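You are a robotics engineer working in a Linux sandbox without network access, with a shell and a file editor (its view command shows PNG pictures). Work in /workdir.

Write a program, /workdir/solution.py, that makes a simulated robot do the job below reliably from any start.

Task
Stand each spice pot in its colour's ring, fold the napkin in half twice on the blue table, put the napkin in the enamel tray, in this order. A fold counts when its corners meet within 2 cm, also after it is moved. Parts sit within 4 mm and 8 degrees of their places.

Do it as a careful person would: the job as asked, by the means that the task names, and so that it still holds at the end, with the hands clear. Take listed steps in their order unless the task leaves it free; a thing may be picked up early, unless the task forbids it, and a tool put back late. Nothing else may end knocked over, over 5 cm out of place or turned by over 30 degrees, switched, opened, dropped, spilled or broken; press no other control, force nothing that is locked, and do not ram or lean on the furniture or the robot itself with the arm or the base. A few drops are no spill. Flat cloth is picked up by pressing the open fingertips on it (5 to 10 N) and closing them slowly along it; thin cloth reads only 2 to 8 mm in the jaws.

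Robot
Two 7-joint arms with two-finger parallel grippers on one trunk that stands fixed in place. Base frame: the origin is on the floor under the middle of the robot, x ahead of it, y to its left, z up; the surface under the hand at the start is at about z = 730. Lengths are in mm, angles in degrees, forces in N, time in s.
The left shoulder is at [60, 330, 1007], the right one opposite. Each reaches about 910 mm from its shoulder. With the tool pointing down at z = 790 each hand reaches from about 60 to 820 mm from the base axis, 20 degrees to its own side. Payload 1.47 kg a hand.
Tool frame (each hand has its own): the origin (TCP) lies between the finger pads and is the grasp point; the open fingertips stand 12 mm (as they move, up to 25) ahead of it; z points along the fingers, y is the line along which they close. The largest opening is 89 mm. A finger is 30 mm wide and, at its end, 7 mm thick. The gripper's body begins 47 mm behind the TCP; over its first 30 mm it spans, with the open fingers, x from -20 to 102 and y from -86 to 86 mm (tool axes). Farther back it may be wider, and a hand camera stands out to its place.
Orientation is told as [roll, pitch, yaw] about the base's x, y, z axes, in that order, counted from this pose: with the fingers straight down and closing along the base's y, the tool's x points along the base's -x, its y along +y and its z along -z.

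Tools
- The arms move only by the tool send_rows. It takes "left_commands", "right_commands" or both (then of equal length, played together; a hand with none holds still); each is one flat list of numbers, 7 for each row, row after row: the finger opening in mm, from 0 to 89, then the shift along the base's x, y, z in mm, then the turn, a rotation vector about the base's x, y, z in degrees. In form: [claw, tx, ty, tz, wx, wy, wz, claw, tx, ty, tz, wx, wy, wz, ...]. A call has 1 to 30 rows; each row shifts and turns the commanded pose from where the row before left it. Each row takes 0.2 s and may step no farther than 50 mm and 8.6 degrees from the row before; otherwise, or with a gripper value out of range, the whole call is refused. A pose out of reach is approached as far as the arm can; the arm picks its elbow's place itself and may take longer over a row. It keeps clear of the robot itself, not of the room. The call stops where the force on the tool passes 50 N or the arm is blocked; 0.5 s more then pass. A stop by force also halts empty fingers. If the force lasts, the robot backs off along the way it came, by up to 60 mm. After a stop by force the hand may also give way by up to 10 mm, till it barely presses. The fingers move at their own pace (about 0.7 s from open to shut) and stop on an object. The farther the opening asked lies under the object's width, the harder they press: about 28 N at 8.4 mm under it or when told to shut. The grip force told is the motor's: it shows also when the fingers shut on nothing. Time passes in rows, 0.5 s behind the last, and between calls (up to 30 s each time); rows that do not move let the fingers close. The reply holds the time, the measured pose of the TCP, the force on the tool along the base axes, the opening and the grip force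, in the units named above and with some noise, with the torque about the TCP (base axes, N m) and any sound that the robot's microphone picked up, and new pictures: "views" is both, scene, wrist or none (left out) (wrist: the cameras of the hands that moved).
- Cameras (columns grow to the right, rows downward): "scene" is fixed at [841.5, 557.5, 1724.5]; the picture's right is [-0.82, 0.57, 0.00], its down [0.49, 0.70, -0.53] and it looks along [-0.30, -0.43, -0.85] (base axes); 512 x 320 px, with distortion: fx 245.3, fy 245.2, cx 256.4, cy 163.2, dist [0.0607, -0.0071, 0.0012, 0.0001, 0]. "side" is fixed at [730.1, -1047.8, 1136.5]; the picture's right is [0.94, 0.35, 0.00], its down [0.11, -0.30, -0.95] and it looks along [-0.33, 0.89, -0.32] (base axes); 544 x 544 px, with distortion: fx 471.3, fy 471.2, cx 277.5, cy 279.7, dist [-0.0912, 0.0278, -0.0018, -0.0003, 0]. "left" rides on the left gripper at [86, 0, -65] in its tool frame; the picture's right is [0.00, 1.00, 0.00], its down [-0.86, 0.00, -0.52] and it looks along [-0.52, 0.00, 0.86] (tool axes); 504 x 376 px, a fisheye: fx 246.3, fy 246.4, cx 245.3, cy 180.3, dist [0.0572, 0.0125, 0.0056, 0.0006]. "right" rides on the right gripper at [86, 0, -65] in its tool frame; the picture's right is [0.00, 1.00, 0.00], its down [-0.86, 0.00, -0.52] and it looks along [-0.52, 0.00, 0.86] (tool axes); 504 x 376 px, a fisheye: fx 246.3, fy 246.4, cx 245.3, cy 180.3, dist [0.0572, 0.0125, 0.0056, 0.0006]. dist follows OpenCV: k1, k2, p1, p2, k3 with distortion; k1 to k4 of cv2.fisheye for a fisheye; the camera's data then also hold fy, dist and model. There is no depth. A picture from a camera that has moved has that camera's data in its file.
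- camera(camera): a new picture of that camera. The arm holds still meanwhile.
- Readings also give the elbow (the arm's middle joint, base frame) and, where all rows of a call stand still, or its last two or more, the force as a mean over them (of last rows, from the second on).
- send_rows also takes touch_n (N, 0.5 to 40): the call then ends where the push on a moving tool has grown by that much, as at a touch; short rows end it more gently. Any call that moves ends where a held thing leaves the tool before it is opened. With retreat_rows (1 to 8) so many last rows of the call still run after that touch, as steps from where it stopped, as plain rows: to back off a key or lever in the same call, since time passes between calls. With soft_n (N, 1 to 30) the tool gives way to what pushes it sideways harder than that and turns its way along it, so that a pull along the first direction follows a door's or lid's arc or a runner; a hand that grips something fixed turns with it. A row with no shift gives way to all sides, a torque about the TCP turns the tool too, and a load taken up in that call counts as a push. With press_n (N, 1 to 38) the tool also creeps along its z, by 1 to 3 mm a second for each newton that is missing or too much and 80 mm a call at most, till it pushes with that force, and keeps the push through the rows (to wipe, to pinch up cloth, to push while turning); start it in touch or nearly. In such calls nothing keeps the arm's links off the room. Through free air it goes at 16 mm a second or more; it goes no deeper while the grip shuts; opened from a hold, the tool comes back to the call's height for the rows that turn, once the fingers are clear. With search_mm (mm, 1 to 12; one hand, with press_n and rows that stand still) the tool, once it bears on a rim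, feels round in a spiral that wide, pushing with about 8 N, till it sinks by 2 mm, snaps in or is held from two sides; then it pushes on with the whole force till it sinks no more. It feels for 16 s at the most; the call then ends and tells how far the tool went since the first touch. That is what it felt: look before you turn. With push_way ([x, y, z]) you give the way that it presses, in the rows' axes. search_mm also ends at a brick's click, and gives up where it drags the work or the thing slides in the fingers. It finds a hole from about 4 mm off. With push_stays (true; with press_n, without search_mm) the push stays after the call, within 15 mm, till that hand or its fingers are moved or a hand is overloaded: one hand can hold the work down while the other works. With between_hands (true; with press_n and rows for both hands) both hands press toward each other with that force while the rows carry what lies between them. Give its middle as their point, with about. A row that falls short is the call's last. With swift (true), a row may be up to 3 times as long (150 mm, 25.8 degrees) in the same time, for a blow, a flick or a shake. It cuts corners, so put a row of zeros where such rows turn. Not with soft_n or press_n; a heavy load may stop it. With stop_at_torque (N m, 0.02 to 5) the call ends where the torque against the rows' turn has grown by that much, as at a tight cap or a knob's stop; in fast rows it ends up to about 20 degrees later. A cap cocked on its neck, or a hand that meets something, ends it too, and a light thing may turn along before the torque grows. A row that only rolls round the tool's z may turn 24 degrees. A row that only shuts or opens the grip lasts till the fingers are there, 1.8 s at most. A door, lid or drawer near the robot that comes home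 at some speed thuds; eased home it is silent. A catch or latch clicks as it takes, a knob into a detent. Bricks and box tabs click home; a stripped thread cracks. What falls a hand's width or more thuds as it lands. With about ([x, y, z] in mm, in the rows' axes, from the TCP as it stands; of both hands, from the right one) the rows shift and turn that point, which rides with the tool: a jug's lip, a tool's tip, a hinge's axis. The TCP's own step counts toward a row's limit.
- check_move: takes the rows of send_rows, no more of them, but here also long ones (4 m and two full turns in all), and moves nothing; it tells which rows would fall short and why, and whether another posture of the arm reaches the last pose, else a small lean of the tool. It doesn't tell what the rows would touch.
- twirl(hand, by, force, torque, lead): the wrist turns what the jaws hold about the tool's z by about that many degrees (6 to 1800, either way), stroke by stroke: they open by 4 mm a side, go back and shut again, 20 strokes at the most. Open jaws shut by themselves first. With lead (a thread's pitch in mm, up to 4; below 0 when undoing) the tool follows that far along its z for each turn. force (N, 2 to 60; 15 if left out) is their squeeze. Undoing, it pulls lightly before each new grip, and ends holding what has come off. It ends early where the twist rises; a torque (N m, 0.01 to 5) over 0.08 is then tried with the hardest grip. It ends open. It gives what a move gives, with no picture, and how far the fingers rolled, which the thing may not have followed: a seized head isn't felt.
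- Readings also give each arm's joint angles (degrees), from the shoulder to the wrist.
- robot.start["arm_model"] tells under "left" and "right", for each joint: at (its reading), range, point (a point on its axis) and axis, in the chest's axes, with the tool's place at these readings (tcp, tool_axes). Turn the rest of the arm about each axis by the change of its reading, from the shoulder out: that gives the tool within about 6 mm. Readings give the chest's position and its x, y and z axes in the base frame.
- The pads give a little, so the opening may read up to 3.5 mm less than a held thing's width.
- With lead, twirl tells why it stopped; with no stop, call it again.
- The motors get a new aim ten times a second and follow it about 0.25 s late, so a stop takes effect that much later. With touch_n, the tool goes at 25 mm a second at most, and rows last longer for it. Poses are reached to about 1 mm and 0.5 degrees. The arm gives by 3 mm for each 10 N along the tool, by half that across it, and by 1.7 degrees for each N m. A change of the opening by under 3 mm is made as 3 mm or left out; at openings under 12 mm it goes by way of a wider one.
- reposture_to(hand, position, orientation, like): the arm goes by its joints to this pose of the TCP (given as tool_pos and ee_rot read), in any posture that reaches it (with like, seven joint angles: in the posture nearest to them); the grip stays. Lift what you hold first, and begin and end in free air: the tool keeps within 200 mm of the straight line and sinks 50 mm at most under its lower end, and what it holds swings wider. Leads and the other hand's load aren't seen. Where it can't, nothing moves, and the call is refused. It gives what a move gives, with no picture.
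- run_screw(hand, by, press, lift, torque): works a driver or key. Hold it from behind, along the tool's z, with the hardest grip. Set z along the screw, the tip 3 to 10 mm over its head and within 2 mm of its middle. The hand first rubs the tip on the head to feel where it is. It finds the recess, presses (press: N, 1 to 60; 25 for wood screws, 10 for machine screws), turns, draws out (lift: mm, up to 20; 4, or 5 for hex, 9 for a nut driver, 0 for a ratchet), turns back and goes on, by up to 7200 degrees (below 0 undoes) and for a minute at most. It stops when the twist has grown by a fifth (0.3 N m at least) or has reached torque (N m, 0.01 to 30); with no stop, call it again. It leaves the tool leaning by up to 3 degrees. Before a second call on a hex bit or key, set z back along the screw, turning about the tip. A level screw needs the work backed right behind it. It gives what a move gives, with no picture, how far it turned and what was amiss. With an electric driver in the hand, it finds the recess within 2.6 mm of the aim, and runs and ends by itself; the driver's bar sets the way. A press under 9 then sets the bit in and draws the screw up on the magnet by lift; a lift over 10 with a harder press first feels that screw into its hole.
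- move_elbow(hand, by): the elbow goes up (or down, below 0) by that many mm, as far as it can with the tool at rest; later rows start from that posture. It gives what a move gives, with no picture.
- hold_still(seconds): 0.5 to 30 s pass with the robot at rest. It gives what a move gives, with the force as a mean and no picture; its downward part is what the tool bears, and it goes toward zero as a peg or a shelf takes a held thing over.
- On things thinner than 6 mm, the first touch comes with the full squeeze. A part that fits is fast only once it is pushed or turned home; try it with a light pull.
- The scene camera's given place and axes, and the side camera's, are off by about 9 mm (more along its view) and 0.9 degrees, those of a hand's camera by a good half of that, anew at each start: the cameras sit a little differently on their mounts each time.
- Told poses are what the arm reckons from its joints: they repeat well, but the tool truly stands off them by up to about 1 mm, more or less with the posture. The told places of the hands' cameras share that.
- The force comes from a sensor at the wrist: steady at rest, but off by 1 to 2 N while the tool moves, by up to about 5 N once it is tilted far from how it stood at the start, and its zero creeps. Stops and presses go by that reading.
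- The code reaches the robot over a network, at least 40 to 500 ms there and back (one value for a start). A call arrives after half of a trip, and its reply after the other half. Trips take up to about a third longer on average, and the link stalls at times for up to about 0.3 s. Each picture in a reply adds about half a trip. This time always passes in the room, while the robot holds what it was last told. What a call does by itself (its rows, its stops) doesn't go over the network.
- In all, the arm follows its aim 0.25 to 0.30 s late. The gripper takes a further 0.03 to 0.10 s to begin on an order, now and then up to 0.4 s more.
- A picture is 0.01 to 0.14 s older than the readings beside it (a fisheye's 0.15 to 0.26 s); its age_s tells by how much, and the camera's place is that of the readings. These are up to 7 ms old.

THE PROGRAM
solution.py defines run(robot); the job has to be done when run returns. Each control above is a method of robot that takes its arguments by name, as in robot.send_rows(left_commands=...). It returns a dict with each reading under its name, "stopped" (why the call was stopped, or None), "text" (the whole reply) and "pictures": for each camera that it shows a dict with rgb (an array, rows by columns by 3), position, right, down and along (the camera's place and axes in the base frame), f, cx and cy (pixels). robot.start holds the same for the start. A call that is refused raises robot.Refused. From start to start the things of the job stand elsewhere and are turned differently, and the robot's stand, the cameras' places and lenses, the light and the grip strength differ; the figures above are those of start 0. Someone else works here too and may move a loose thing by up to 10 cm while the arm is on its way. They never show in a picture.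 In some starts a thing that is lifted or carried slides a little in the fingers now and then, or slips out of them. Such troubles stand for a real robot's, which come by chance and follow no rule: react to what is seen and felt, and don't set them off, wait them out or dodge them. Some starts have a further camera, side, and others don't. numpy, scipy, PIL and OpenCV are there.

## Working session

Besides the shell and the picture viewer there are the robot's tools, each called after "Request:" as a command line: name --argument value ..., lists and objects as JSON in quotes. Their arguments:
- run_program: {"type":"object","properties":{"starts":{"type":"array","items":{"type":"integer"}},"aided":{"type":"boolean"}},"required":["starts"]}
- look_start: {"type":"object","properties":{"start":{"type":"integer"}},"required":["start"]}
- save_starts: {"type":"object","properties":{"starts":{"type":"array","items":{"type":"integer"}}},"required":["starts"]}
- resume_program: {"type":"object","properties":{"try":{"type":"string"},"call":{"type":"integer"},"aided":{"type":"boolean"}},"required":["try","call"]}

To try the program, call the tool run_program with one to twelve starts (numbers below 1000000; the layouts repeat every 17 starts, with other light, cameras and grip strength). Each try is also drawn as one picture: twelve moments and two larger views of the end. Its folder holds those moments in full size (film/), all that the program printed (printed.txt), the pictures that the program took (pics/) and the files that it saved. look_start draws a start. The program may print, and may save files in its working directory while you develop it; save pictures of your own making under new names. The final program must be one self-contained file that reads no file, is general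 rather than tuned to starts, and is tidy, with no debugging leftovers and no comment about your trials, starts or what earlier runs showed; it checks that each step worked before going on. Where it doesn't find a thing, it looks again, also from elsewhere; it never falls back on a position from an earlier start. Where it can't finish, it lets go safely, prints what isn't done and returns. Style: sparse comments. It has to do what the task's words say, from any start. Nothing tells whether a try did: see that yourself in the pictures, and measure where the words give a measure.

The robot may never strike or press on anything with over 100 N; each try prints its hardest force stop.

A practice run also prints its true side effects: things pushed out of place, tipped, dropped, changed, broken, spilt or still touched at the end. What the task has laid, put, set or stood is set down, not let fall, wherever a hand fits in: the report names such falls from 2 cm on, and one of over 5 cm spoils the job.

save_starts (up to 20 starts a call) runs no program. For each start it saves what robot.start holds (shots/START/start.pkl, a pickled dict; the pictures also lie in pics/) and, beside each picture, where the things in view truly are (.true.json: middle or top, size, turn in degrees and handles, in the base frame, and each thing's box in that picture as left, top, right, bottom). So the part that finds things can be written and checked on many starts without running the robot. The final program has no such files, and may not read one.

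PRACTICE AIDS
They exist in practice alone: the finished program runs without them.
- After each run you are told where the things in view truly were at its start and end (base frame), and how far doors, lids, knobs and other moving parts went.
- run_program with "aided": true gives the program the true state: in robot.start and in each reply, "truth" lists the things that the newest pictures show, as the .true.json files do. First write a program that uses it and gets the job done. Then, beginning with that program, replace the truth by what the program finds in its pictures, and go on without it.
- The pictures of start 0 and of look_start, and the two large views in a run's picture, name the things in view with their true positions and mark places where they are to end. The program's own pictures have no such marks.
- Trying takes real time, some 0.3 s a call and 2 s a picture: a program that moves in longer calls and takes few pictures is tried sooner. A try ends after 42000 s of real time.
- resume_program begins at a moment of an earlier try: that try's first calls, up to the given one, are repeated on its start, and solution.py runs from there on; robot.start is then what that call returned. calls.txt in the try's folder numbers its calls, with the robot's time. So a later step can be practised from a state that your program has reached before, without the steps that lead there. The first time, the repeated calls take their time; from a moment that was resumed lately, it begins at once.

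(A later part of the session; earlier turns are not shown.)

```bash
cd /workdir; ls; for d in runs/171_start*; do echo "== $d"; grep -E '## (T |quarter|parting|insist|Error)' $d/log.txt | cut -c1-220; done
```

```text
__pycache__
bak140
bak154
bak169
bak170
body.py
build.py
c2.sh
cam.py
cl.sh
cloth_driver.py
cn.py
comb_driver.py
crop.py
d169.py
d170.py
dev.py
dress_driver.py
drift.py
ds.py
dump.py
dump2.py
dv.py
dv_old.py
e1.py
e2.py
e3.py
ed.py
exp1.py
exp_driver.py
fin.py
full_aided.py
jaw.py
jog.bak
kin.py
last.sh
lat.py
lg.sh
lw.py
m1_motion.py
m1_old.bak
m2_sight.py
m3_pots.py
m4_spices.py
m5_linen.py
m5_v4.bak
m6_cloth.py
m6_old.bak
m6_v2.bak
m6_v3.bak
m6_v4.bak
m7_job.py
m7_v2.bak
m7_v3.bak
m7_v4.bak
m7_v5.bak
m8_run.py
map.py
mkds.py
mont.py
nudge_driver.py
o.sh
om.py
oo.sh
orth.py
pics
pk.py
pl.sh
pots_driver.py
probe.py
q.txt
q1.sh
qa.sh
res_driver.py
retry_driver.py
rows.npy
runs
scoop_driver.py
scoops.pkl
sh.py
shots
show.sh
sol_115.py
sol_146.py
sol_169.py
sol_170.py
solution.py
sp.py
spy.py
start0
t1.py
t10.py
t11.py
t12.py
t13.py
t14.py
t15.py
t16.py
t17.py
t18.py
t19.py
t2.py
t20.py
t21.py
t22.py
t23.py
t24.py
t25.py
t26.py
t27.py
t28.py
t29.py
t3.py
t30.py
t31.py
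t32.py
t33.py
t34.py
t4.py
t40.py
t41.py
t42.py
t43.py
t44.py
t45.py
t46.py
t47.py
t48.py
t49.py
t5.py
t6.py
t60.py
t61.py
t62.py
t63.py
t64.py
t65.py
t66.py
t67.py
t68.py
t7.py
t8.py
t9.py
truth.py
un.py
unfold_driver.py
up.py
v
v.sh
vs.txt
vv.py
vw.py
w.sh
wr.py
wx.py
xp.py
zoom.py
== runs/171_start780
   ## parting [ 1.5 16.6] 0.0
   ## parting [2.7 0.6] 0.0
   ## T table #192 [[10, 2, 1], [2, -2, 1], [1, -4, 0], [-1, 4, 0]] low [ 507. -216.] max 12
   ## parting [2.1 3.5] 0.0
   ## quarter [170.2 169.5 179.8 166.6]
   ## parting [2.1 3.5] 0.0
   ## insist True the second fold's corners do not meet
   ## quarter [154.1 149.  166.3 165.1]
   ## parting [11.   2.4] 0.0
   ## T tray F2 D32 #220 [[5, 7, 2], [-1, -1, 1], [-1, -4, 0], [1, 4, 0]] low [-72. 454.] max 13
   ## quarter [159.6 156.8 167.5 165.8]
   ## parting [8.6 1.2] 0.0
   ## T ease (0, -12) #231 [[5, 7, 2], [-1, -1, 1], [-1, -4, 0], [1, 4, 0]] low [-72. 443.] max 13
   ## quarter [161.  159.  168.6 166.2]
   ## parting [8.8 1.3] 0.2
   ## T ease (-12, 0) #242 [[6, 6, 2], [-1, -1, 1], [-1, -4, 0], [1, 4, 0]] low [-85. 442.] max 13
   ## quarter [161.1 159.2 168.  165.7]
   ## parting [8.5 1.2] 0.0
   ## T ease (18, 0) #253 [[6, 6, 2], [-1, -1, 1], [-1, -4, 0], [1, 4, 0]] low [-67. 443.] max 13
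== runs/171_start781
   ## parting [ 1.6 12.2] 0.0
   ## parting [1.6 0.6] 0.0
   ## T table #157 [[10, 10, 13], [-1, -10, 1], [1, -3, 1], [-1, 3, 0]] low [ 456. -100.] max 26
   ## parting [1.4 4.7] 20.0
   ## parting [2.6 5.5] 0.0
   ## T stroked #172 [[7, -6, 5], [0, -10, 1], [1, -3, 1], [-1, 3, 0]] low [ 457. -102.] max 13
   ## quarter [175.  168.4 177.1 167. ]
   ## parting [2.6 5.5] 0.0
   ## insist True the second fold's corners do not meet
   ## quarter [155.8 155.3 166.6 171.8]
   ## parting [10.   1.3] 0.0
   ## T tray F5 D55 #200 [[9, 4, 3], [-1, -4, 1], [0, -2, 0], [0, 2, 0]] low [-117.  391.] max 13
   ## quarter [158.8 159.  167.9 173.2]
   ## parting [9.2 1. ] 0.0
   ## T ease (0, -12) #211 [[8, 3, 3], [0, -6, 1], [-1, -2, 0], [1, 2, 0]] low [-116.  382.] max 12
   ## quarter [156.  159.9 168.9 168.8]
   ## parting [9.4 0.7] 0.0
   ## T ease (-12, 0) #222 [[9, 3, 2], [0, -6, 1], [-1, -2, 0], [1, 2, 0]] low [-128.  383.] max 13
   ## quarter [159.  161.  168.6 171.5]
   ## parting [9.3 0.8] 0.0
   ## T ease (18, 0) #233 [[9, 4, 2], [-1, -4, 1], [0, -2, 0], [0, 2, 0]] low [-109.  383.] max 13
== runs/171_start782
   ## parting [ 1.3 13.6] 0.0
   ## parting [-0.4  1.5] 0.0
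   ## T table #184 [[7, -4, 2], [1, -7, 1], [0, -1, 1], [0, 1, 0]] low [ 436. -117.] max 9
   ## parting [2.  3.8] 0.0
   ## quarter [175.6 168.2 176.7 162.3]
   ## parting [2.  3.8] 0.0
   ## insist True the second fold's corners do not meet
   ## quarter [148.  158.2 168.  166.5]
   ## parting [8.5 2.3] 0.0
   ## T tray F10 D32 #212 [[4, -1, 2], [-4, -5, 2], [-1, -1, 0], [1, 1, 0]] low [-189.  373.] max 10
   ## quarter [157.3 161.3 167.7 166.4]
   ## parting [7.1 1.7] 0.0
   ## T ease (0, -12) #223 [[4, -1, 2], [-4, -6, 2], [-1, -1, 0], [1, 1, 0]] low [-188.  365.] max 10
   ## quarter [163.8 163.9 168.4 165.2]
   ## parting [7.3 1.6] 0.0
   ## T ease (-12, 0) #234 [[4, -1, 2], [-4, -5, 2], [-1, -1, 0], [1, 1, 0]] low [-198.  367.] max 10
   ## quarter [162.7 161.7 168.5 166.2]
   ## parting [6.8 1.6] 0.0
   ## T ease (18, 0) #245 [[5, 0, 2], [-4, -5, 2], [-1, -1, 0], [1, 1, 0]] low [-181.  368.] max 11
== runs/171_start783
   ## parting [-0.2  9.2] 0.0
   ## parting [1.2 1.2] 0.0
   ## T table #172 [[-10, -9, 12], [-3, -5, 0], [-1, -2, 0], [1, 2, 0]] low [448. -85.] max 19
   ## parting [6.1 3.8] 0.4
   ## quarter [171.9 171.6 162.2 168.7]
   ## parting [6.1 3.8] 0.4
   ## insist True the second fold's corners do not meet
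   ## quarter [151.1 157.9 170.7 166.6]
   ## parting [ 8.  -0.2] 0.0
   ## T tray F2 D55 #200 [[3, 1, 9], [-2, -5, 1], [-1, -4, 0], [1, 4, 0]] low [-155.  395.] max 11
   ## quarter [153.7 160.3 170.4 167.9]
   ## parting [7.3 0.1] 0.0
   ## T ease (0, -12) #211 [[3, 1, 9], [-2, -5, 0], [-1, -4, 0], [1, 4, 0]] low [-155.  383.] max 12
   ## quarter [154.6 162.7 170.6 167.8]
   ## parting [ 6.9 -0.2] 0.0
   ## T ease (-12, 0) #222 [[4, 0, 9], [-2, -5, 0], [-1, -4, 0], [1, 4, 0]] low [-167.  383.] max 12
   ## quarter [153.1 161.7 171.  168.7]
   ## parting [ 7.3 -0.5] 0.0
   ## T ease (18, 0) #233 [[3, 0, 8], [-2, -4, 0], [-1, -3, 0], [1, 3, 0]] low [-149.  383.] max 10
== runs/171_start784
   ## parting [ 1.9 14.7] 0.0
   ## parting [0.6 1.4] 0.0
   ## T table #176 [[-13, -5, 1], [-4, 7, 2], [1, -3, 1], [-1, 3, 0]] low [ 449. -176.] max 14
   ## parting [11.  7.] 0.0
   ## quarter [177.1 167.2 167.4 172.6]
   ## parting [11.  7.] 0.0
   ## insist True the second fold's corners do not meet
   ## quarter [159.  154.8 164.6 159.2]
   ## parting [14.1  3.4] 0.0
   ## T tray F5 D32 #204 [[-4, 6, 5], [-10, 7, 4], [0, -2, 3], [0, 2, 0]] low [-76. 378.] max 14
   ## quarter [163.3 156.5 166.5 156.8]
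   ## parting [13.1  3. ] 0.0
   ## T ease (0, -12) #215 [[-4, 6, 4], [-10, 7, 3], [0, -2, 2], [0, 2, 0]] low [-75. 369.] max 14
   ## quarter [165.6 157.5 164.6 158. ]
   ## parting [12.3  3.6] 0.0
   ## T ease (-12, 0) #226 [[-4, 6, 4], [-10, 7, 3], [0, -2, 2], [0, 2, 0]] low [-87. 370.] max 14
   ## quarter [164.3 156.7 165.6 159.1]
   ## parting [12.9  2.9] 0.0
   ## T ease (18, 0) #237 [[-4, 6, 4], [-10, 7, 3], [0, -2, 2], [0, 2, 0]] low [-68. 371.] max 14
== runs/171_start785
   ## parting [ 0.8 11. ] 0.2
   ## parting [0.7 1.7] 0.0
   ## T table #169 [[3, -2, 9], [-5, -6, 1], [1, -2, 0], [-1, 2, 0]] low [ 437. -115.] max 12
   ## parting [1.7 4.9] 0.0
   ## quarter [175.8 171.3 176.7 162.5]
   ## parting [1.7 4.9] 0.0
   ## insist True the second fold's corners do not meet
   ## quarter [151.6 149.5 160.4 166.6]
   ## parting [10.7  1.6] 0.0
   ## T tray F10 D55 #197 [[2, 2, 4], [-7, -5, 1], [0, -3, 1], [0, 3, 0]] low [-133.  392.] max 12
   ## quarter [157.3 153.6 160.  167.2]
   ## parting [8.7 1.3] 0.0
   ## T ease (0, -12) #208 [[2, 3, 8], [-8, -5, 1], [0, -3, 1], [0, 3, 0]] low [-131.  382.] max 14
   ## quarter [156.9 154.1 159.8 166.4]
   ## parting [8.2 1. ] 0.0
   ## T ease (-12, 0) #219 [[3, 3, 8], [-7, -5, 1], [0, -4, 1], [0, 4, 0]] low [-142.  385.] max 15
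   ## quarter [158.  153.4 160.  167.5]
   ## parting [8.7 1. ] 0.0
   ## T ease (18, 0) #230 [[2, 3, 9], [-7, -5, 1], [0, -3, 0], [0, 3, 0]] low [-124.  388.] max 14
== runs/171_start786
   ## parting [ 1.1 12.8] 0.0
   ## parting [0.8 1. ] 0.0
   ## T table #181 [[-16, -7, 12], [-15, -10, 1], [2, -3, 1], [-2, 3, 0]] low [451. -44.] max 21
   ## parting [13.9 -0.5] 0.0
   ## quarter [173.  163.8 166.1 175.7]
   ## parting [13.9 -0.5] 0.0
   ## insist True the second fold's corners do not meet
   ## quarter [154.5 152.6 164.5 153.6]
   ## parting [6.6 8.9] 0.0
   ## T tray F2 D32 #209 [[-11, -3, 6], [-16, -9, 2], [0, -5, 1], [0, 5, 0]] low [-146.  422.] max 21
   ## quarter [155.2 156.1 165.  155.2]
   ## parting [6.3 8.6] 0.0
   ## T ease (12, 0) #220 [[-11, -3, 7], [-16, -9, 2], [0, -5, 1], [0, 5, 0]] low [-134.  423.] max 21
   ## quarter [158.5 161.5 165.4 153.3]
   ## parting [7.1 8.8] 0.0
   ## T ease (-15, -9) #231 [[-12, -4, 7], [-17, -10, 2], [-1, -5, 1], [1, 5, 0]] low [-149.  413.] max 23
   ## quarter [158.8 158.1 168.5 154.2]
   ## parting [7.  9.2] 0.0
   ## T ease (0, 12) #242 [[-11, -3, 7], [-16, -9, 2], [0, -5, 1], [0, 5, 0]] low [-148.  426.] max 21
== runs/171_start787
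   ## parting [ 0.9 13.6] 0.0
   ## parting [0.7 1. ] 0.0
   ## T table #159 [[3, -5, 3], [-4, 1, 2], [1, -6, 1], [-1, 6, 0]] low [ 448. -161.] max 11
   ## parting [2.  0.8] 0.0
   ## quarter [181.2 166.1 174.  166.4]
   ## parting [2.  0.8] 0.0
   ## insist True the second fold's corners do not meet
   ## quarter [154.7 159.7 169.8 163.2]
   ## parting [3.4 1.7] 0.0
   ## T tray F5 D55 #187 [[0, -3, 3], [-4, 2, 1], [-1, -6, 0], [1, 6, 0]] low [-107.  381.] max 13
   ## quarter [159.8 166.5 171.2 163.5]
   ## parting [3.1 1. ] 0.0
   ## T ease (12, 0) #198 [[1, -3, 4], [-3, 2, 1], [-1, -6, 0], [1, 6, 0]] low [-95. 382.] max 13
   ## quarter [159.1 168.5 170.1 162.2]
   ## parting [3.5 0.9] 0.0
   ## T ease (-15, -9) #209 [[0, -3, 3], [-4, 2, 1], [-1, -6, 0], [1, 6, 0]] low [-108.  375.] max 12
   ## quarter [161.5 169.7 170.3 162. ]
   ## parting [3.5 0.7] 0.0
   ## T ease (0, 12) #220 [[0, -2, 3], [-4, 2, 1], [-1, -6, 0], [1, 6, 0]] low [-106.  387.] max 12
== runs/171_start788
   ## parting [-1.  11.9] 0.0
   ## parting [0.6 1.4] 0.0
   ## T table #171 [[-1, 6, 5], [-4, -2, 2], [1, -3, 1], [-1, 3, 0]] low [ 436. -174.] max 9
   ## parting [ 6.5 12.7] 0.2
   ## quarter [171.4 169.4 170.1 169.9]
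   ## parting [ 6.5 12.7] 0.2
   ## insist True the second fold's corners do not meet
   ## quarter [168.  154.5 166.7 156.3]
   ## parting [23.6  5.5] 0.0
   ## T tray F10 D32 #199 [[-4, 15, 6], [-10, 0, 2], [0, -3, 1], [0, 3, 0]] low [-89. 375.] max 19
   ## quarter [170.3 158.4 168.2 153.9]
   ## parting [22.6  5.9] 0.0
   ## T ease (12, 0) #210 [[-5, 15, 7], [-10, 0, 2], [0, -3, 1], [0, 3, 0]] low [-76. 377.] max 20
   ## quarter [174.3 160.5 167.3 153.6]
   ## parting [19.4  6.7] 0.0
   ## T ease (-15, -9) #221 [[-5, 12, 6], [-10, 0, 2], [0, -3, 1], [0, 3, 0]] low [-90. 370.] max 17
   ## quarter [175.7 163.2 166.7 154.7]
   ## parting [19.8  7.1] 0.0
   ## T ease (0, 12) #232 [[-7, 12, 6], [-10, 0, 2], [0, -3, 1], [0, 3, 0]] low [-87. 384.] max 17
== runs/171_start789
   ## parting [ 0.5 11.2] 0.0
   ## parting [0.9 0. ] 0.0
   ## T table #247 [[3, -11, 1], [2, -7, 1], [1, -7, 0], [-1, 7, 0]] low [486. -64.] max 18
   ## parting [2.6 1.1] 0.0
   ## quarter [175.5 169.2 171.8 159.8]
   ## parting [2.6 1.1] 0.0
   ## insist True the second fold's corners do not meet
   ## quarter [151.4 159.6 159.3 174.4]
   ## parting [7.6 1.6] 0.0
   ## T tray F2 D55 #275 [[12, 3, 5], [3, 0, 4], [0, -5, 0], [0, 5, 0]] low [-140.  467.] max 15
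   ## quarter [159.  163.5 161.  176.2]
   ## parting [6.5 2.5] 0.0
   ## T ease (12, 0) #286 [[13, 4, 4], [3, 0, 4], [1, -5, 0], [-1, 5, 0]] low [-128.  468.] max 16
   ## quarter [160.2 163.4 160.4 174.2]
   ## parting [6.1 0.5] 0.0
   ## T ease (-15, -9) #297 [[12, 3, 4], [2, -1, 4], [0, -5, 0], [0, 5, 0]] low [-144.  459.] max 15
   ## quarter [161.2 166.  160.2 174.1]
   ## parting [6.6 0.3] 0.0
   ## T ease (0, 12) #308 [[12, 3, 4], [3, 0, 4], [0, -5, 0], [0, 5, 0]] low [-143.  470.] max 15
== runs/171_start790
   ## parting [ 2.  14.2] 0.0
   ## parting [1.3 0.5] 0.0
   ## T table #179 [[-3, -1, 10], [-8, -11, 1], [0, -3, 1], [0, 3, 0]] low [ 451. -153.] max 16
   ## parting [ 4.5 12.5] 0.0
   ## quarter [177.4 166.  166.5 164.1]
   ## parting [ 4.5 12.5] 0.0
   ## insist True the second fold's corners do not meet
   ## quarter [156.5 158.5 167.1 164. ]
   ## parting [15.7  1.7] 0.0
   ## T tray F5 D32 #207 [[0, 6, 2], [-10, -6, 2], [-1, -1, 0], [1, 1, 0]] low [-101.  388.] max 15
   ## quarter [159.1 160.6 165.7 164.7]
   ## parting [13.9  1.2] 0.0
   ## T ease (12, 0) #218 [[1, 5, 3], [-9, -7, 2], [-1, -1, 0], [1, 1, 0]] low [-89. 390.] max 16
   ## quarter [159.2 162.7 166.1 166.1]
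   ## parting [13.4  1.2] 0.0
   ## T ease (-15, -9) #229 [[1, 5, 3], [-9, -6, 1], [-1, -1, 0], [1, 1, 0]] low [-103.  382.] max 15
   ## quarter [160.2 163.9 166.4 164.6]
   ## parting [12.7  1.3] 0.0
   ## T ease (0, 12) #240 [[1, 5, 4], [-9, -6, 2], [-1, -1, 0], [1, 1, 0]] low [-101.  395.] max 15
== runs/171_start791
   ## parting [ 2.1 13.5] 0.0
   ## parting [-0.4  0.6] 0.0
   ## T table #182 [[0, 1, 10], [-6, 1, 10], [0, -4, 1], [0, 4, 0]] low [433. -97.] max 12
   ## parting [1.6 6.8] 0.0
   ## quarter [173.3 172.  170.3 172.5]
   ## parting [1.6 6.8] 0.0
   ## insist True the second fold's corners do not meet
   ## quarter [150.9 158.  164.5 165.6]
   ## parting [6.4 1.5] 0.0
   ## T tray F10 D55 #210 [[2, 3, 9], [-5, 1, 9], [-2, -4, 1], [2, 4, 0]] low [-170.  392.] max 12
   ## quarter [155.9 161.9 165.4 166.2]
   ## parting [4.8 1.5] 0.0
   ## T ease (12, 0) #221 [[1, 3, 11], [-6, 1, 10], [-2, -4, 0], [2, 4, 0]] low [-157.  394.] max 14
   ## quarter [161.3 160.  168.2 165. ]
   ## parting [4.7 1. ] 0.0
   ## T ease (-15, -9) #232 [[1, 3, 11], [-6, 1, 10], [-2, -4, 0], [2, 4, 0]] low [-170.  387.] max 14
   ## quarter [162.6 162.  166.4 164.6]
   ## parting [5.3 1. ] 0.0
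   ## T ease (0, 12) #243 [[1, 3, 11], [-6, 1, 10], [-2, -4, 0], [2, 4, 0]] low [-168.  401.] max 14
```

```bash
cd /workdir; wc -l m[0-9]_*.py; cat exp_driver.py
```

```text
  232 m1_motion.py
  147 m2_sight.py
  180 m3_pots.py
  375 m4_spices.py
  173 m5_linen.py
  244 m6_cloth.py
  346 m7_job.py
   25 m8_run.py
 1722 total
import sys,os,traceback; sys.path.insert(0,'/workdir')
import spy
from spy import *
def run(robot):
    S=Spy(robot); n=int(os.getcwd().split('start')[-1])
    Spices.stand_pots=Spices.check=lambda s:None; spy.PATIENCE=170
    force,depth=[2,5,10][n%3],[32,55][n%2]
    def truth(tag,ax):
        C=np.array(S.T['napkin']['own_corners']); Q=np.c_[(C[:,:2]-C[2:,:2].mean(0))@ax.T,C[:,2]-C[3,2]]
        print('   ## T',tag,f'#{S.n}',Q.round().astype(int).tolist(),'low',(C[2:,:2].mean(0)@ax.T).round(),'max',round(np.linalg.norm(C[:,None]-C,axis=2).max()))
    u=Linen.uncurl
    def uncurl(s,nap):
        ax=s.inward(nap.corners(),FAR_RIGHT)*[[-1],[1]]; truth('table',ax); nap=u(s,nap)
        if s.stroked: truth('stroked',ax)
        s.insist=lambda good,what:print('   ## insist',good,what)
        return nap
    Linen.uncurl=uncurl; Linen.return_tray=lambda s:None
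    def check(s):
        def see():
            view=s.look(s.tray.centre,260)
            nap=find_napkin(view,s.tray.centre,200,lambda p:s.tray.inset(p)>-60,TRAY_FLOOR+4,0.5); s.quartered(nap,NEAR_RIGHT); return nap
        nap=see(); inward=s.inward(nap.corners(),NEAR_RIGHT); ax=np.array([-inward[1],inward[0]]); truth(f'tray F{force} D{depth}',ax)
        for sh in [[(0,-12),(-12,0),(18,0)],[(12,0),(-15,-9),(0,12)]][n//6%2]:
            d=np.array(sh,float)@ax
            out=s.rig.bearing('left',s.tray.centre)
            s.cloth.ease(nap.corners()[NEAR_RIGHT]+depth*inward.sum(0)-d/2,d,out+wrap(heading(inward[0])-out,90),force)
            nap=see(); truth(f'ease {sh}',ax)
    Linen.check=check
    try: spy.run(S)
    except Exception: print('   ## Error',traceback.format_exc())
```

```bash
cd /workdir; cat m6_cloth.py m8_run.py
```

```text
ELBOW, COURSE = 140, 56
DEEP, MARGIN, FLAP, LEAD = 44, 12, 52, 5
CREEP = np.array([-1, 4])  # stroked and dragged, the turned layers creep outward and toward the crease
OUT = np.array([1.0, 0.0])
DESCENT = ((156, 92), (86, 92), (36, 58), (8, 36), (0, 28), (0, 19), (0, 11))
SCOOPS = ((0.5, HANDS, 1.8), (2, ["left"], 1.8), (3.5, ["left"], 0), (5, ["left"], 0))
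ASTRAY = "a hand could not get over the napkin"


def lean_for(step, opening):
    """The lean that sets one fingertip a step lower than the other."""
    return np.degrees(np.arcsin(step / (max(opening, 16) + 7)))


class Cloth:
    """Two-handed work on the napkin. Pairs of points list the left hand's first."""

    def __init__(self, rig):
        self.rig = rig

    def holds(self, hands=HANDS):
        return all(0.5 < self.rig.gap(h) < 16 for h in hands)

    def span(self):
        return norm(self.fingertips("left") - self.fingertips("right"))

    def middle(self):
        return (self.fingertips("left") + self.fingertips("right")) / 2

    def fingertips(self, hand):
        return (self.rig.place(hand) + self.rig.axes(hand)[:, 2] * reach_of_tips(0))[:2]

    def hover(self, spots, angles, opening):
        """Both hands come to stand over their spots."""
        rig, z = self.rig, TABLE + 110
        rig.rise(HANDS)
        if any(norm(self.fingertips(h) - s) > 90 or abs(wrap(heading(rig.axes(h)[:, 0]) - a)) > 45
               for h, s, a in zip(HANDS, spots, angles)):
            if abs(wrap(angles[0])) < 45:
                self.line_up(spots, angles, z + 30)
            else:
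                if norm(rig.place("right")[:2] - spots[0]) < 260:
                    rig.rest("right")
                for hand, spot, angle in zip(HANDS, [spots[0], spots[1] - [0, 60]], angles):
                    need(rig.swing(hand, *rig.reaching(hand, spot, z + 30, angle)[:2]), ASTRAY)
        need(rig.move({h: [rig.reaching(h, s, z, a, opening)] for h, s, a in zip(HANDS, spots, angles)}), ASTRAY)

    def line_up(self, spots, angles, z):
        """One hand behind the other: the left elbow must stand outward to pass over the right wrist."""
        rig = self.rig
        rig.rest("right")
        need(rig.swing("left", *tips(spots[0], z, angles[0])[:2], elbow=ELBOW), ASTRAY)
        need(rig.swing("right", *tips([spots[1][0], min(spots[1][1] - 200, -100)], z, angles[1])[:2], wrist=-100), ASTRAY)

    def alight(self, poses, z):
        """The hands feel their way down till they are z above their poses."""
        goals = {h: [(place + z * UP, axes, opening)] for h, (place, axes, opening) in zip(HANDS, poses)}
        self.rig.move(goals, touch_n=10)
        need(all(norm(self.rig.place(h) - goals[h][0][0]) < 8 for h in goals), "the fingers could not be set on the napkin")

    def close(self, pose, opening, floor, force, hands=HANDS):
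        """Presses the open fingertips down and shuts them slowly; pose(k, width) is hand k's pose."""
        rig = self.rig
        self.alight([pose(k, opening) for k in range(len(hands))], floor + 3)
        rig.rows({h: [[opening, *STILL]] * 4 for h in hands}, press_n=force)
        widths = np.linspace(opening, 16, int(round((opening - 16) / 6)) + 1)
        rows = {h: [] for h in hands}
        for k, hand in enumerate(hands):
            rows[hand] += [row(pose(k, wide), pose(k, narrow)) for wide, narrow in zip(widths, widths[1:])]
            drift = (pose(k, 10)[0] - pose(k, 16)[0]) * [1, 1, 0]
            rows[hand] += [[0, *drift, 0, 0, 0]] * 2 + [[0, *STILL]] * 6
        rig.rows(rows, press_n=force)
        rig.rows({h: [[0, 0, 0, 1.8, 0, 0, 0]] * 4 + [[0, *STILL]] * 3 for h in hands})  # the fingers jam while they bear
        need(self.holds(), "a pinch caught no cloth")

    def pinch(self, spots, inward, opening=46, floor=TABLE + 1, lean=0, force=8):
        """Both fingers of each hand stand on the cloth and close along `inward`."""
        angles = [heading(across(n) * np.sign(across(n) @ (s - np.mean(spots, 0)))) for s, n in zip(spots, inward)]
        self.hover(spots, angles, opening)
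        self.close(lambda k, width: tips(spots[k], width / 2 * np.sin(np.radians(lean)), angles[k], width,
                                         lean, heading(inward[k])), opening, floor, force)

    def scoop(self, ends, inward, caught):
        """One finger pins the doubled cloth inside its edge; the other, a step lower, brings both layers' edges in from outside."""
        along = unit(ends[0] - ends[1])
        pins = [end - SIDE[h] * MARGIN * along + DEEP * inward for h, end in zip(HANDS, ends)]
        angles, opening = [heading(along), heading(-along)], DEEP + 11

        def pose(k, width, step=0, z=0):
            return tips(pins[k] - inward * width / 2, z + step / 2, angles[k], width, lean_for(step, width), heading(inward))

        self.hover([p - inward * opening / 2 for p in pins], angles, opening)
        for step, hands, thinnest in SCOOPS:
            self.close(partial(pose, step=step), opening, TABLE + 1, 9, hands)
            if self.rig.gap("left") > thinnest and caught():
                return
            self.rig.move({"left": [pose(0, width, z=TABLE + 7) for width in np.linspace(13, opening, 7)]})
        raise Trouble("the fingers caught only the upper layer")

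    def abreast(self, hand, span, middle, z, angle, opening=0):
        """A hand's pose, `angle` being the heading from the right hand to the left."""
        return self.rig.reaching(hand, middle + SIDE[hand] * span / 2 * way(angle), z, angle + 90 - 90 * SIDE[hand], opening)

    def travel(self, path, span, step):
        return self.rig.move({h: [self.abreast(h, span, *stop) for stop in path] for h in HANDS}, step=step)

    def carry(self, path, span, step=25):
        moved = self.travel(path, span, step)
        need(self.holds(), "the napkin slipped from the fingers")
        need(moved, "the hands were stopped while carrying the napkin")

    def tauten(self):
        apart = at(unit(self.fingertips("left") - self.fingertips("right")), 0) * 3
        count = int(np.clip((NAPKIN - self.span()) / 6, 1, 30))
        self.rig.rows({h: [[0, *(SIDE[h] * apart), 0, 0, 0]] * count for h in HANDS}, touch_n=2)
        need(self.holds(), "the napkin slipped from the fingers")
        return self.span() - 3

    def lay(self, end, ahead, length):
        """Hangs the held edge out taut and draws the cloth down along `ahead`, until the hands are low over `end`."""
        start = end - ahead * (length + 15)
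        self.carry([(start - 20 * ahead, TABLE + length + 26, 90)], self.span(), step=45)
        span = self.tauten()
        stops = [(-25, length + 4), (30, length - 24), (length - 25, 40), (length + 22, 30)]
        self.carry([(start + s * ahead, TABLE + z, 90) for s, z in stops], span, step=35)
        return span

    def drop_edge(self, end, ahead, span):
        """Lets go of an edge that was laid down turned over."""
        rig = self.rig
        self.carry([(end + 15 * ahead, TABLE + 12, 90)], span)
        rig.grip(HANDS, 50)
        rig.move({h: [(rig.place(h) + at(20 * ahead, 60),)] for h in HANDS})

    def smooth_edge(self, end, forward, span):
        """Lets go of an edge by undoing its pinches on the table."""
        rig = self.rig
        self.carry([(end, TABLE + 2, 90)], span, step=10)
        rig.rows({h: [[0, *STILL]] * 3 for h in HANDS}, press_n=8)
        widths = [0, *range(12, 43, 6)]
        rig.rows({h: [[b, forward * (b - a) / 2, SIDE[h] * (b - a) / 6, reach_of_tips(b) - reach_of_tips(a), 0, 0, 0]
                      for a, b in zip(widths, widths[1:])] + [[widths[-1], *STILL]] for h in HANDS}, press_n=8)
        rig.rows({h: [[widths[-1], 0, 0, dz, 0, 0, 0] for dz in (10, 30, 30)] for h in HANDS})

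    def stretch(self, ends, inward, shifts):
        """Presses the ends of an edge flat and draws them along the table by `shifts`."""
        rig, along = self.rig, unit(ends[0] - ends[1])
        spots = [end - SIDE[h] * 14 * along + 21 * inward for h, end in zip(HANDS, ends)]
        angles = [heading(along), heading(-along)]
        self.hover(spots, angles, 24)
        self.alight([tips(s, TABLE, a, 24) for s, a in zip(spots, angles)], 6)
        rig.rows({h: [[24, *STILL]] * 5 for h in HANDS}, press_n=7)
        rig.rows({h: [[24, *(shift / 6), 0, 0, 0, 0]] * 6 + [[24, *STILL]] * 8 for h, shift in zip(HANDS, shifts)}, press_n=9)
        rig.rows({h: [[24, 0, 0, dz, 0, 0, 0] for dz in (10, 40, 40)] for h in HANDS})

    def double(self, ends, crease, ahead):
        """Lifts the cloth by the ends of its middle line till its halves hang together, and lays it down so."""
        along, end = unit(ends[0] - ends[1]), crease - 36 * ahead
        self.pinch([ends[0] - 14 * along, ends[1] + 14 * along], [across(along)] * 2)
        self.carry([(self.middle(), TABLE + 175, heading(along))], self.span(), 35)
        self.drop_edge(end, ahead, self.lay(end, ahead, 149))

    def arc(self, landing, angle):
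        """The way of a turned edge from its highest point down to `landing`."""
        return [(landing + s * way(angle + 90), TABLE + z, angle) for s, z in DESCENT]

    def raise_edge(self, angle):
        """Begins to turn the scooped edge over; gives the hands' span."""
        start, span = self.middle(), self.span()
        self.carry([(start + s * way(angle - 90), TABLE + z, angle) for s, z in ((8, 21), (33, 55))], span)
        return span

    def sweep_edge(self, ahead, span):
        """Lets go of a turned edge, sweeps its flap over and strokes it out."""
        middle, angle = self.middle(), heading(self.fingertips("left") - self.fingertips("right"))
        sweep = [(6, 0, 12), (12, 0, 24), (20, 8, 24), (50, 8, 24), (55, 50, 24), (-26, 50, 24), (-26, -3, 24)]
        for stops in (sweep[:2], sweep[2:]):
            self.travel([(middle + ahead * s, TABLE + 9 + dz, angle, width) for s, dz, width in stops], span, 20)
        self.stroke_out(HANDS, [tips(ahead * width / 2, 0, 0, width) for width in range(24, 79, 6)], 8)

    def stroke_out(self, hands, poses, force):
        """One finger pins the cloth while the other strokes the edge out."""
        rig, first, last = self.rig, poses[0][2], poses[-1][2]
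        rig.rows({h: [[first, *STILL]] * 4 for h in hands}, press_n=force)
        rig.rows({h: [row(a, b) for a, b in zip(poses, poses[1:])] + [[last, *STILL]] * 10 for h in hands}, press_n=force)
        rig.rows({h: [[last, 0, 0, dz, 0, 0, 0] for dz in (10, 30, 40)] for h in hands})

    def unroll(self, corner, course):
        """The left hand strokes a turned-back flap out along `course`, toward the corner."""
        for depth in (152, 107):
            poses = [tips(corner + (width / 2 - depth) * way(course), TABLE + 1, course + 90, width, lean_for(1.5, width), course)
                     for width in range(14, 81, 6)]
            need(self.rig.go("left", poses[0][0] + 50 * UP, *poses[0][1:]), ASTRAY)
            self.alight(poses[:1], 7)
            self.stroke_out(["left"], poses, 6)

    def brush(self, corner, course):
        """The left fingertips brush the top layer along `course`, as far as the corner."""
        stops = ((145, 50, 0), (145, 7, 0), (7, 6, 0), (7, 15, 0), (7, 18, 30), (7, 20, 30), (7, 50, 30))
        poses = [tips(corner - depth * way(course), TABLE + z, course + 90, width) for depth, z, width in stops]
        need(self.rig.go("left", *poses[0]), ASTRAY)
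        self.rig.move({"left": poses[1:]}, step=10)

    def ease(self, spot, shift, angle, force=5):
        """The left fingertips press on the top layer in the tray and draw it along by `shift`."""
        rig, (place, axes, opening) = self.rig, tips(spot, TRAY_FLOOR, angle, 24)
        need(rig.swing("left", place + 110 * UP, axes) and rig.move({"left": [(place + z * UP, axes, opening) for z in (90, 70, 30)]})
             and rig.go("left", place + 7 * UP, touch_n=5), ASTRAY)
        rig.rows({"left": [[opening, *STILL]] * 6}, press_n=force)
        rig.rows({"left": [[opening, *(shift / 6), 0, 0, 0, 0]] * 6 + [[opening, *STILL]] * 3}, press_n=force)
        rig.rows({"left": [[opening, 0, 0, dz, 0, 0, 0] for dz in (10, 40, 40)]})

    def lay_alone(self, hand, middle):
        """One hand lays what it holds across the table."""
        rig = self.rig
        rig.move({hand: [rig.reaching(hand, middle + [0, SIDE[hand] * y], TABLE + z, SIDE[hand] * 90)
                         for y, z in ((-130, 340), (-60, 280), (130, 40), (150, 8))]}, step=35)

    def squeeze(self, corner, out, floor):
        """The left fingers stand on either side of a corner that points along `out`, and gather it; gives their place and heading."""
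        rig, spot = self.rig, corner - 25 * way(out)
        angle = rig.bearing("left", spot) + 50 + wrap(out - rig.bearing("left", spot) - 50, 180)
        poses = [tips(spot, floor, angle, width) for width in np.linspace(84, 16, 12)]
        rig.rise(["left"])
        need(rig.swing("left", poses[0][0] + 120 * UP, poses[0][1]) and rig.go("left", poses[0][0] + 32 * UP, *poses[0][1:])
             and rig.go("left", poses[0][0] + 4 * UP, touch_n=5), ASTRAY)
        rig.rows({"left": [[84, *STILL]] * 5}, press_n=4)
        rig.rows({"left": [row(a, b) for a, b in zip(poses, poses[1:])] + [[0, *STILL]] * 8}, press_n=4)
        rig.rows({"left": [[0, 0, 0, 1, 0, 0, 0]] * 4 + [[0, *STILL]] * 3})
        need(self.holds(["left"]), "a pinch caught no cloth")
        return spot, angle

    def drag_in(self, corner, out, tray):
        """Draws the folded napkin by its closed corner over a corner of the tray, its loose corners trailing."""
        rig, outside = self.rig, tray.inset(corner) < 0
        spot, angle = self.squeeze(corner, out, TABLE if outside else TRAY_FLOOR)
        course = COURSE - wrap(COURSE - tray.angle - 45, 90)
        twist, ahead = wrap(course - out), way(course)
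        path = [tips(spot + 20 * way(course + twist / 4), TABLE + 15, angle + twist / 4),
                tips(spot + 60 * way(course + twist / 8), RIM + 12, angle + twist * 2 / 3)] * int(outside)
        path += [tips(tray.centre + s * ahead, RIM + z, angle + twist) for s, z in ((-150, 18), (0, 16), (70, -4), (95, -17))
                 if s > min((spot - tray.centre) @ ahead, 90)]
        need(rig.move({"left": path}, step=12) and self.holds(["left"]), "the napkin slipped from the fingers")
        rig.rows({"left": [[width, *STILL] for width in (15, 30, 45)] + [[45, 0, 0, 30, 0, 0, 0]] * 3})
def run(robot):
    rig, undone = Rig(robot), []
    eyes = Eyes(rig)
    spices = Spices(rig, eyes)

    def attempt(step):
        try:
            step()
            return True
        except (Trouble, robot.Refused) as trouble:
            undone.append(str(trouble))
            return False

    if attempt(spices.calibrate):
        standing = attempt(spices.stand_pots)
        linen = Linen(rig, eyes, spices.stand)
        attempt(linen.fold_and_put_away)
        attempt(linen.return_tray)
        if standing:
            attempt(spices.check)
    else:
        undone.append("neither the pots nor the napkin were touched")
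    for hand in HANDS:
        rig.rest(hand)
    print("Not done: " + "; ".join(undone) if undone else "Done.")
```

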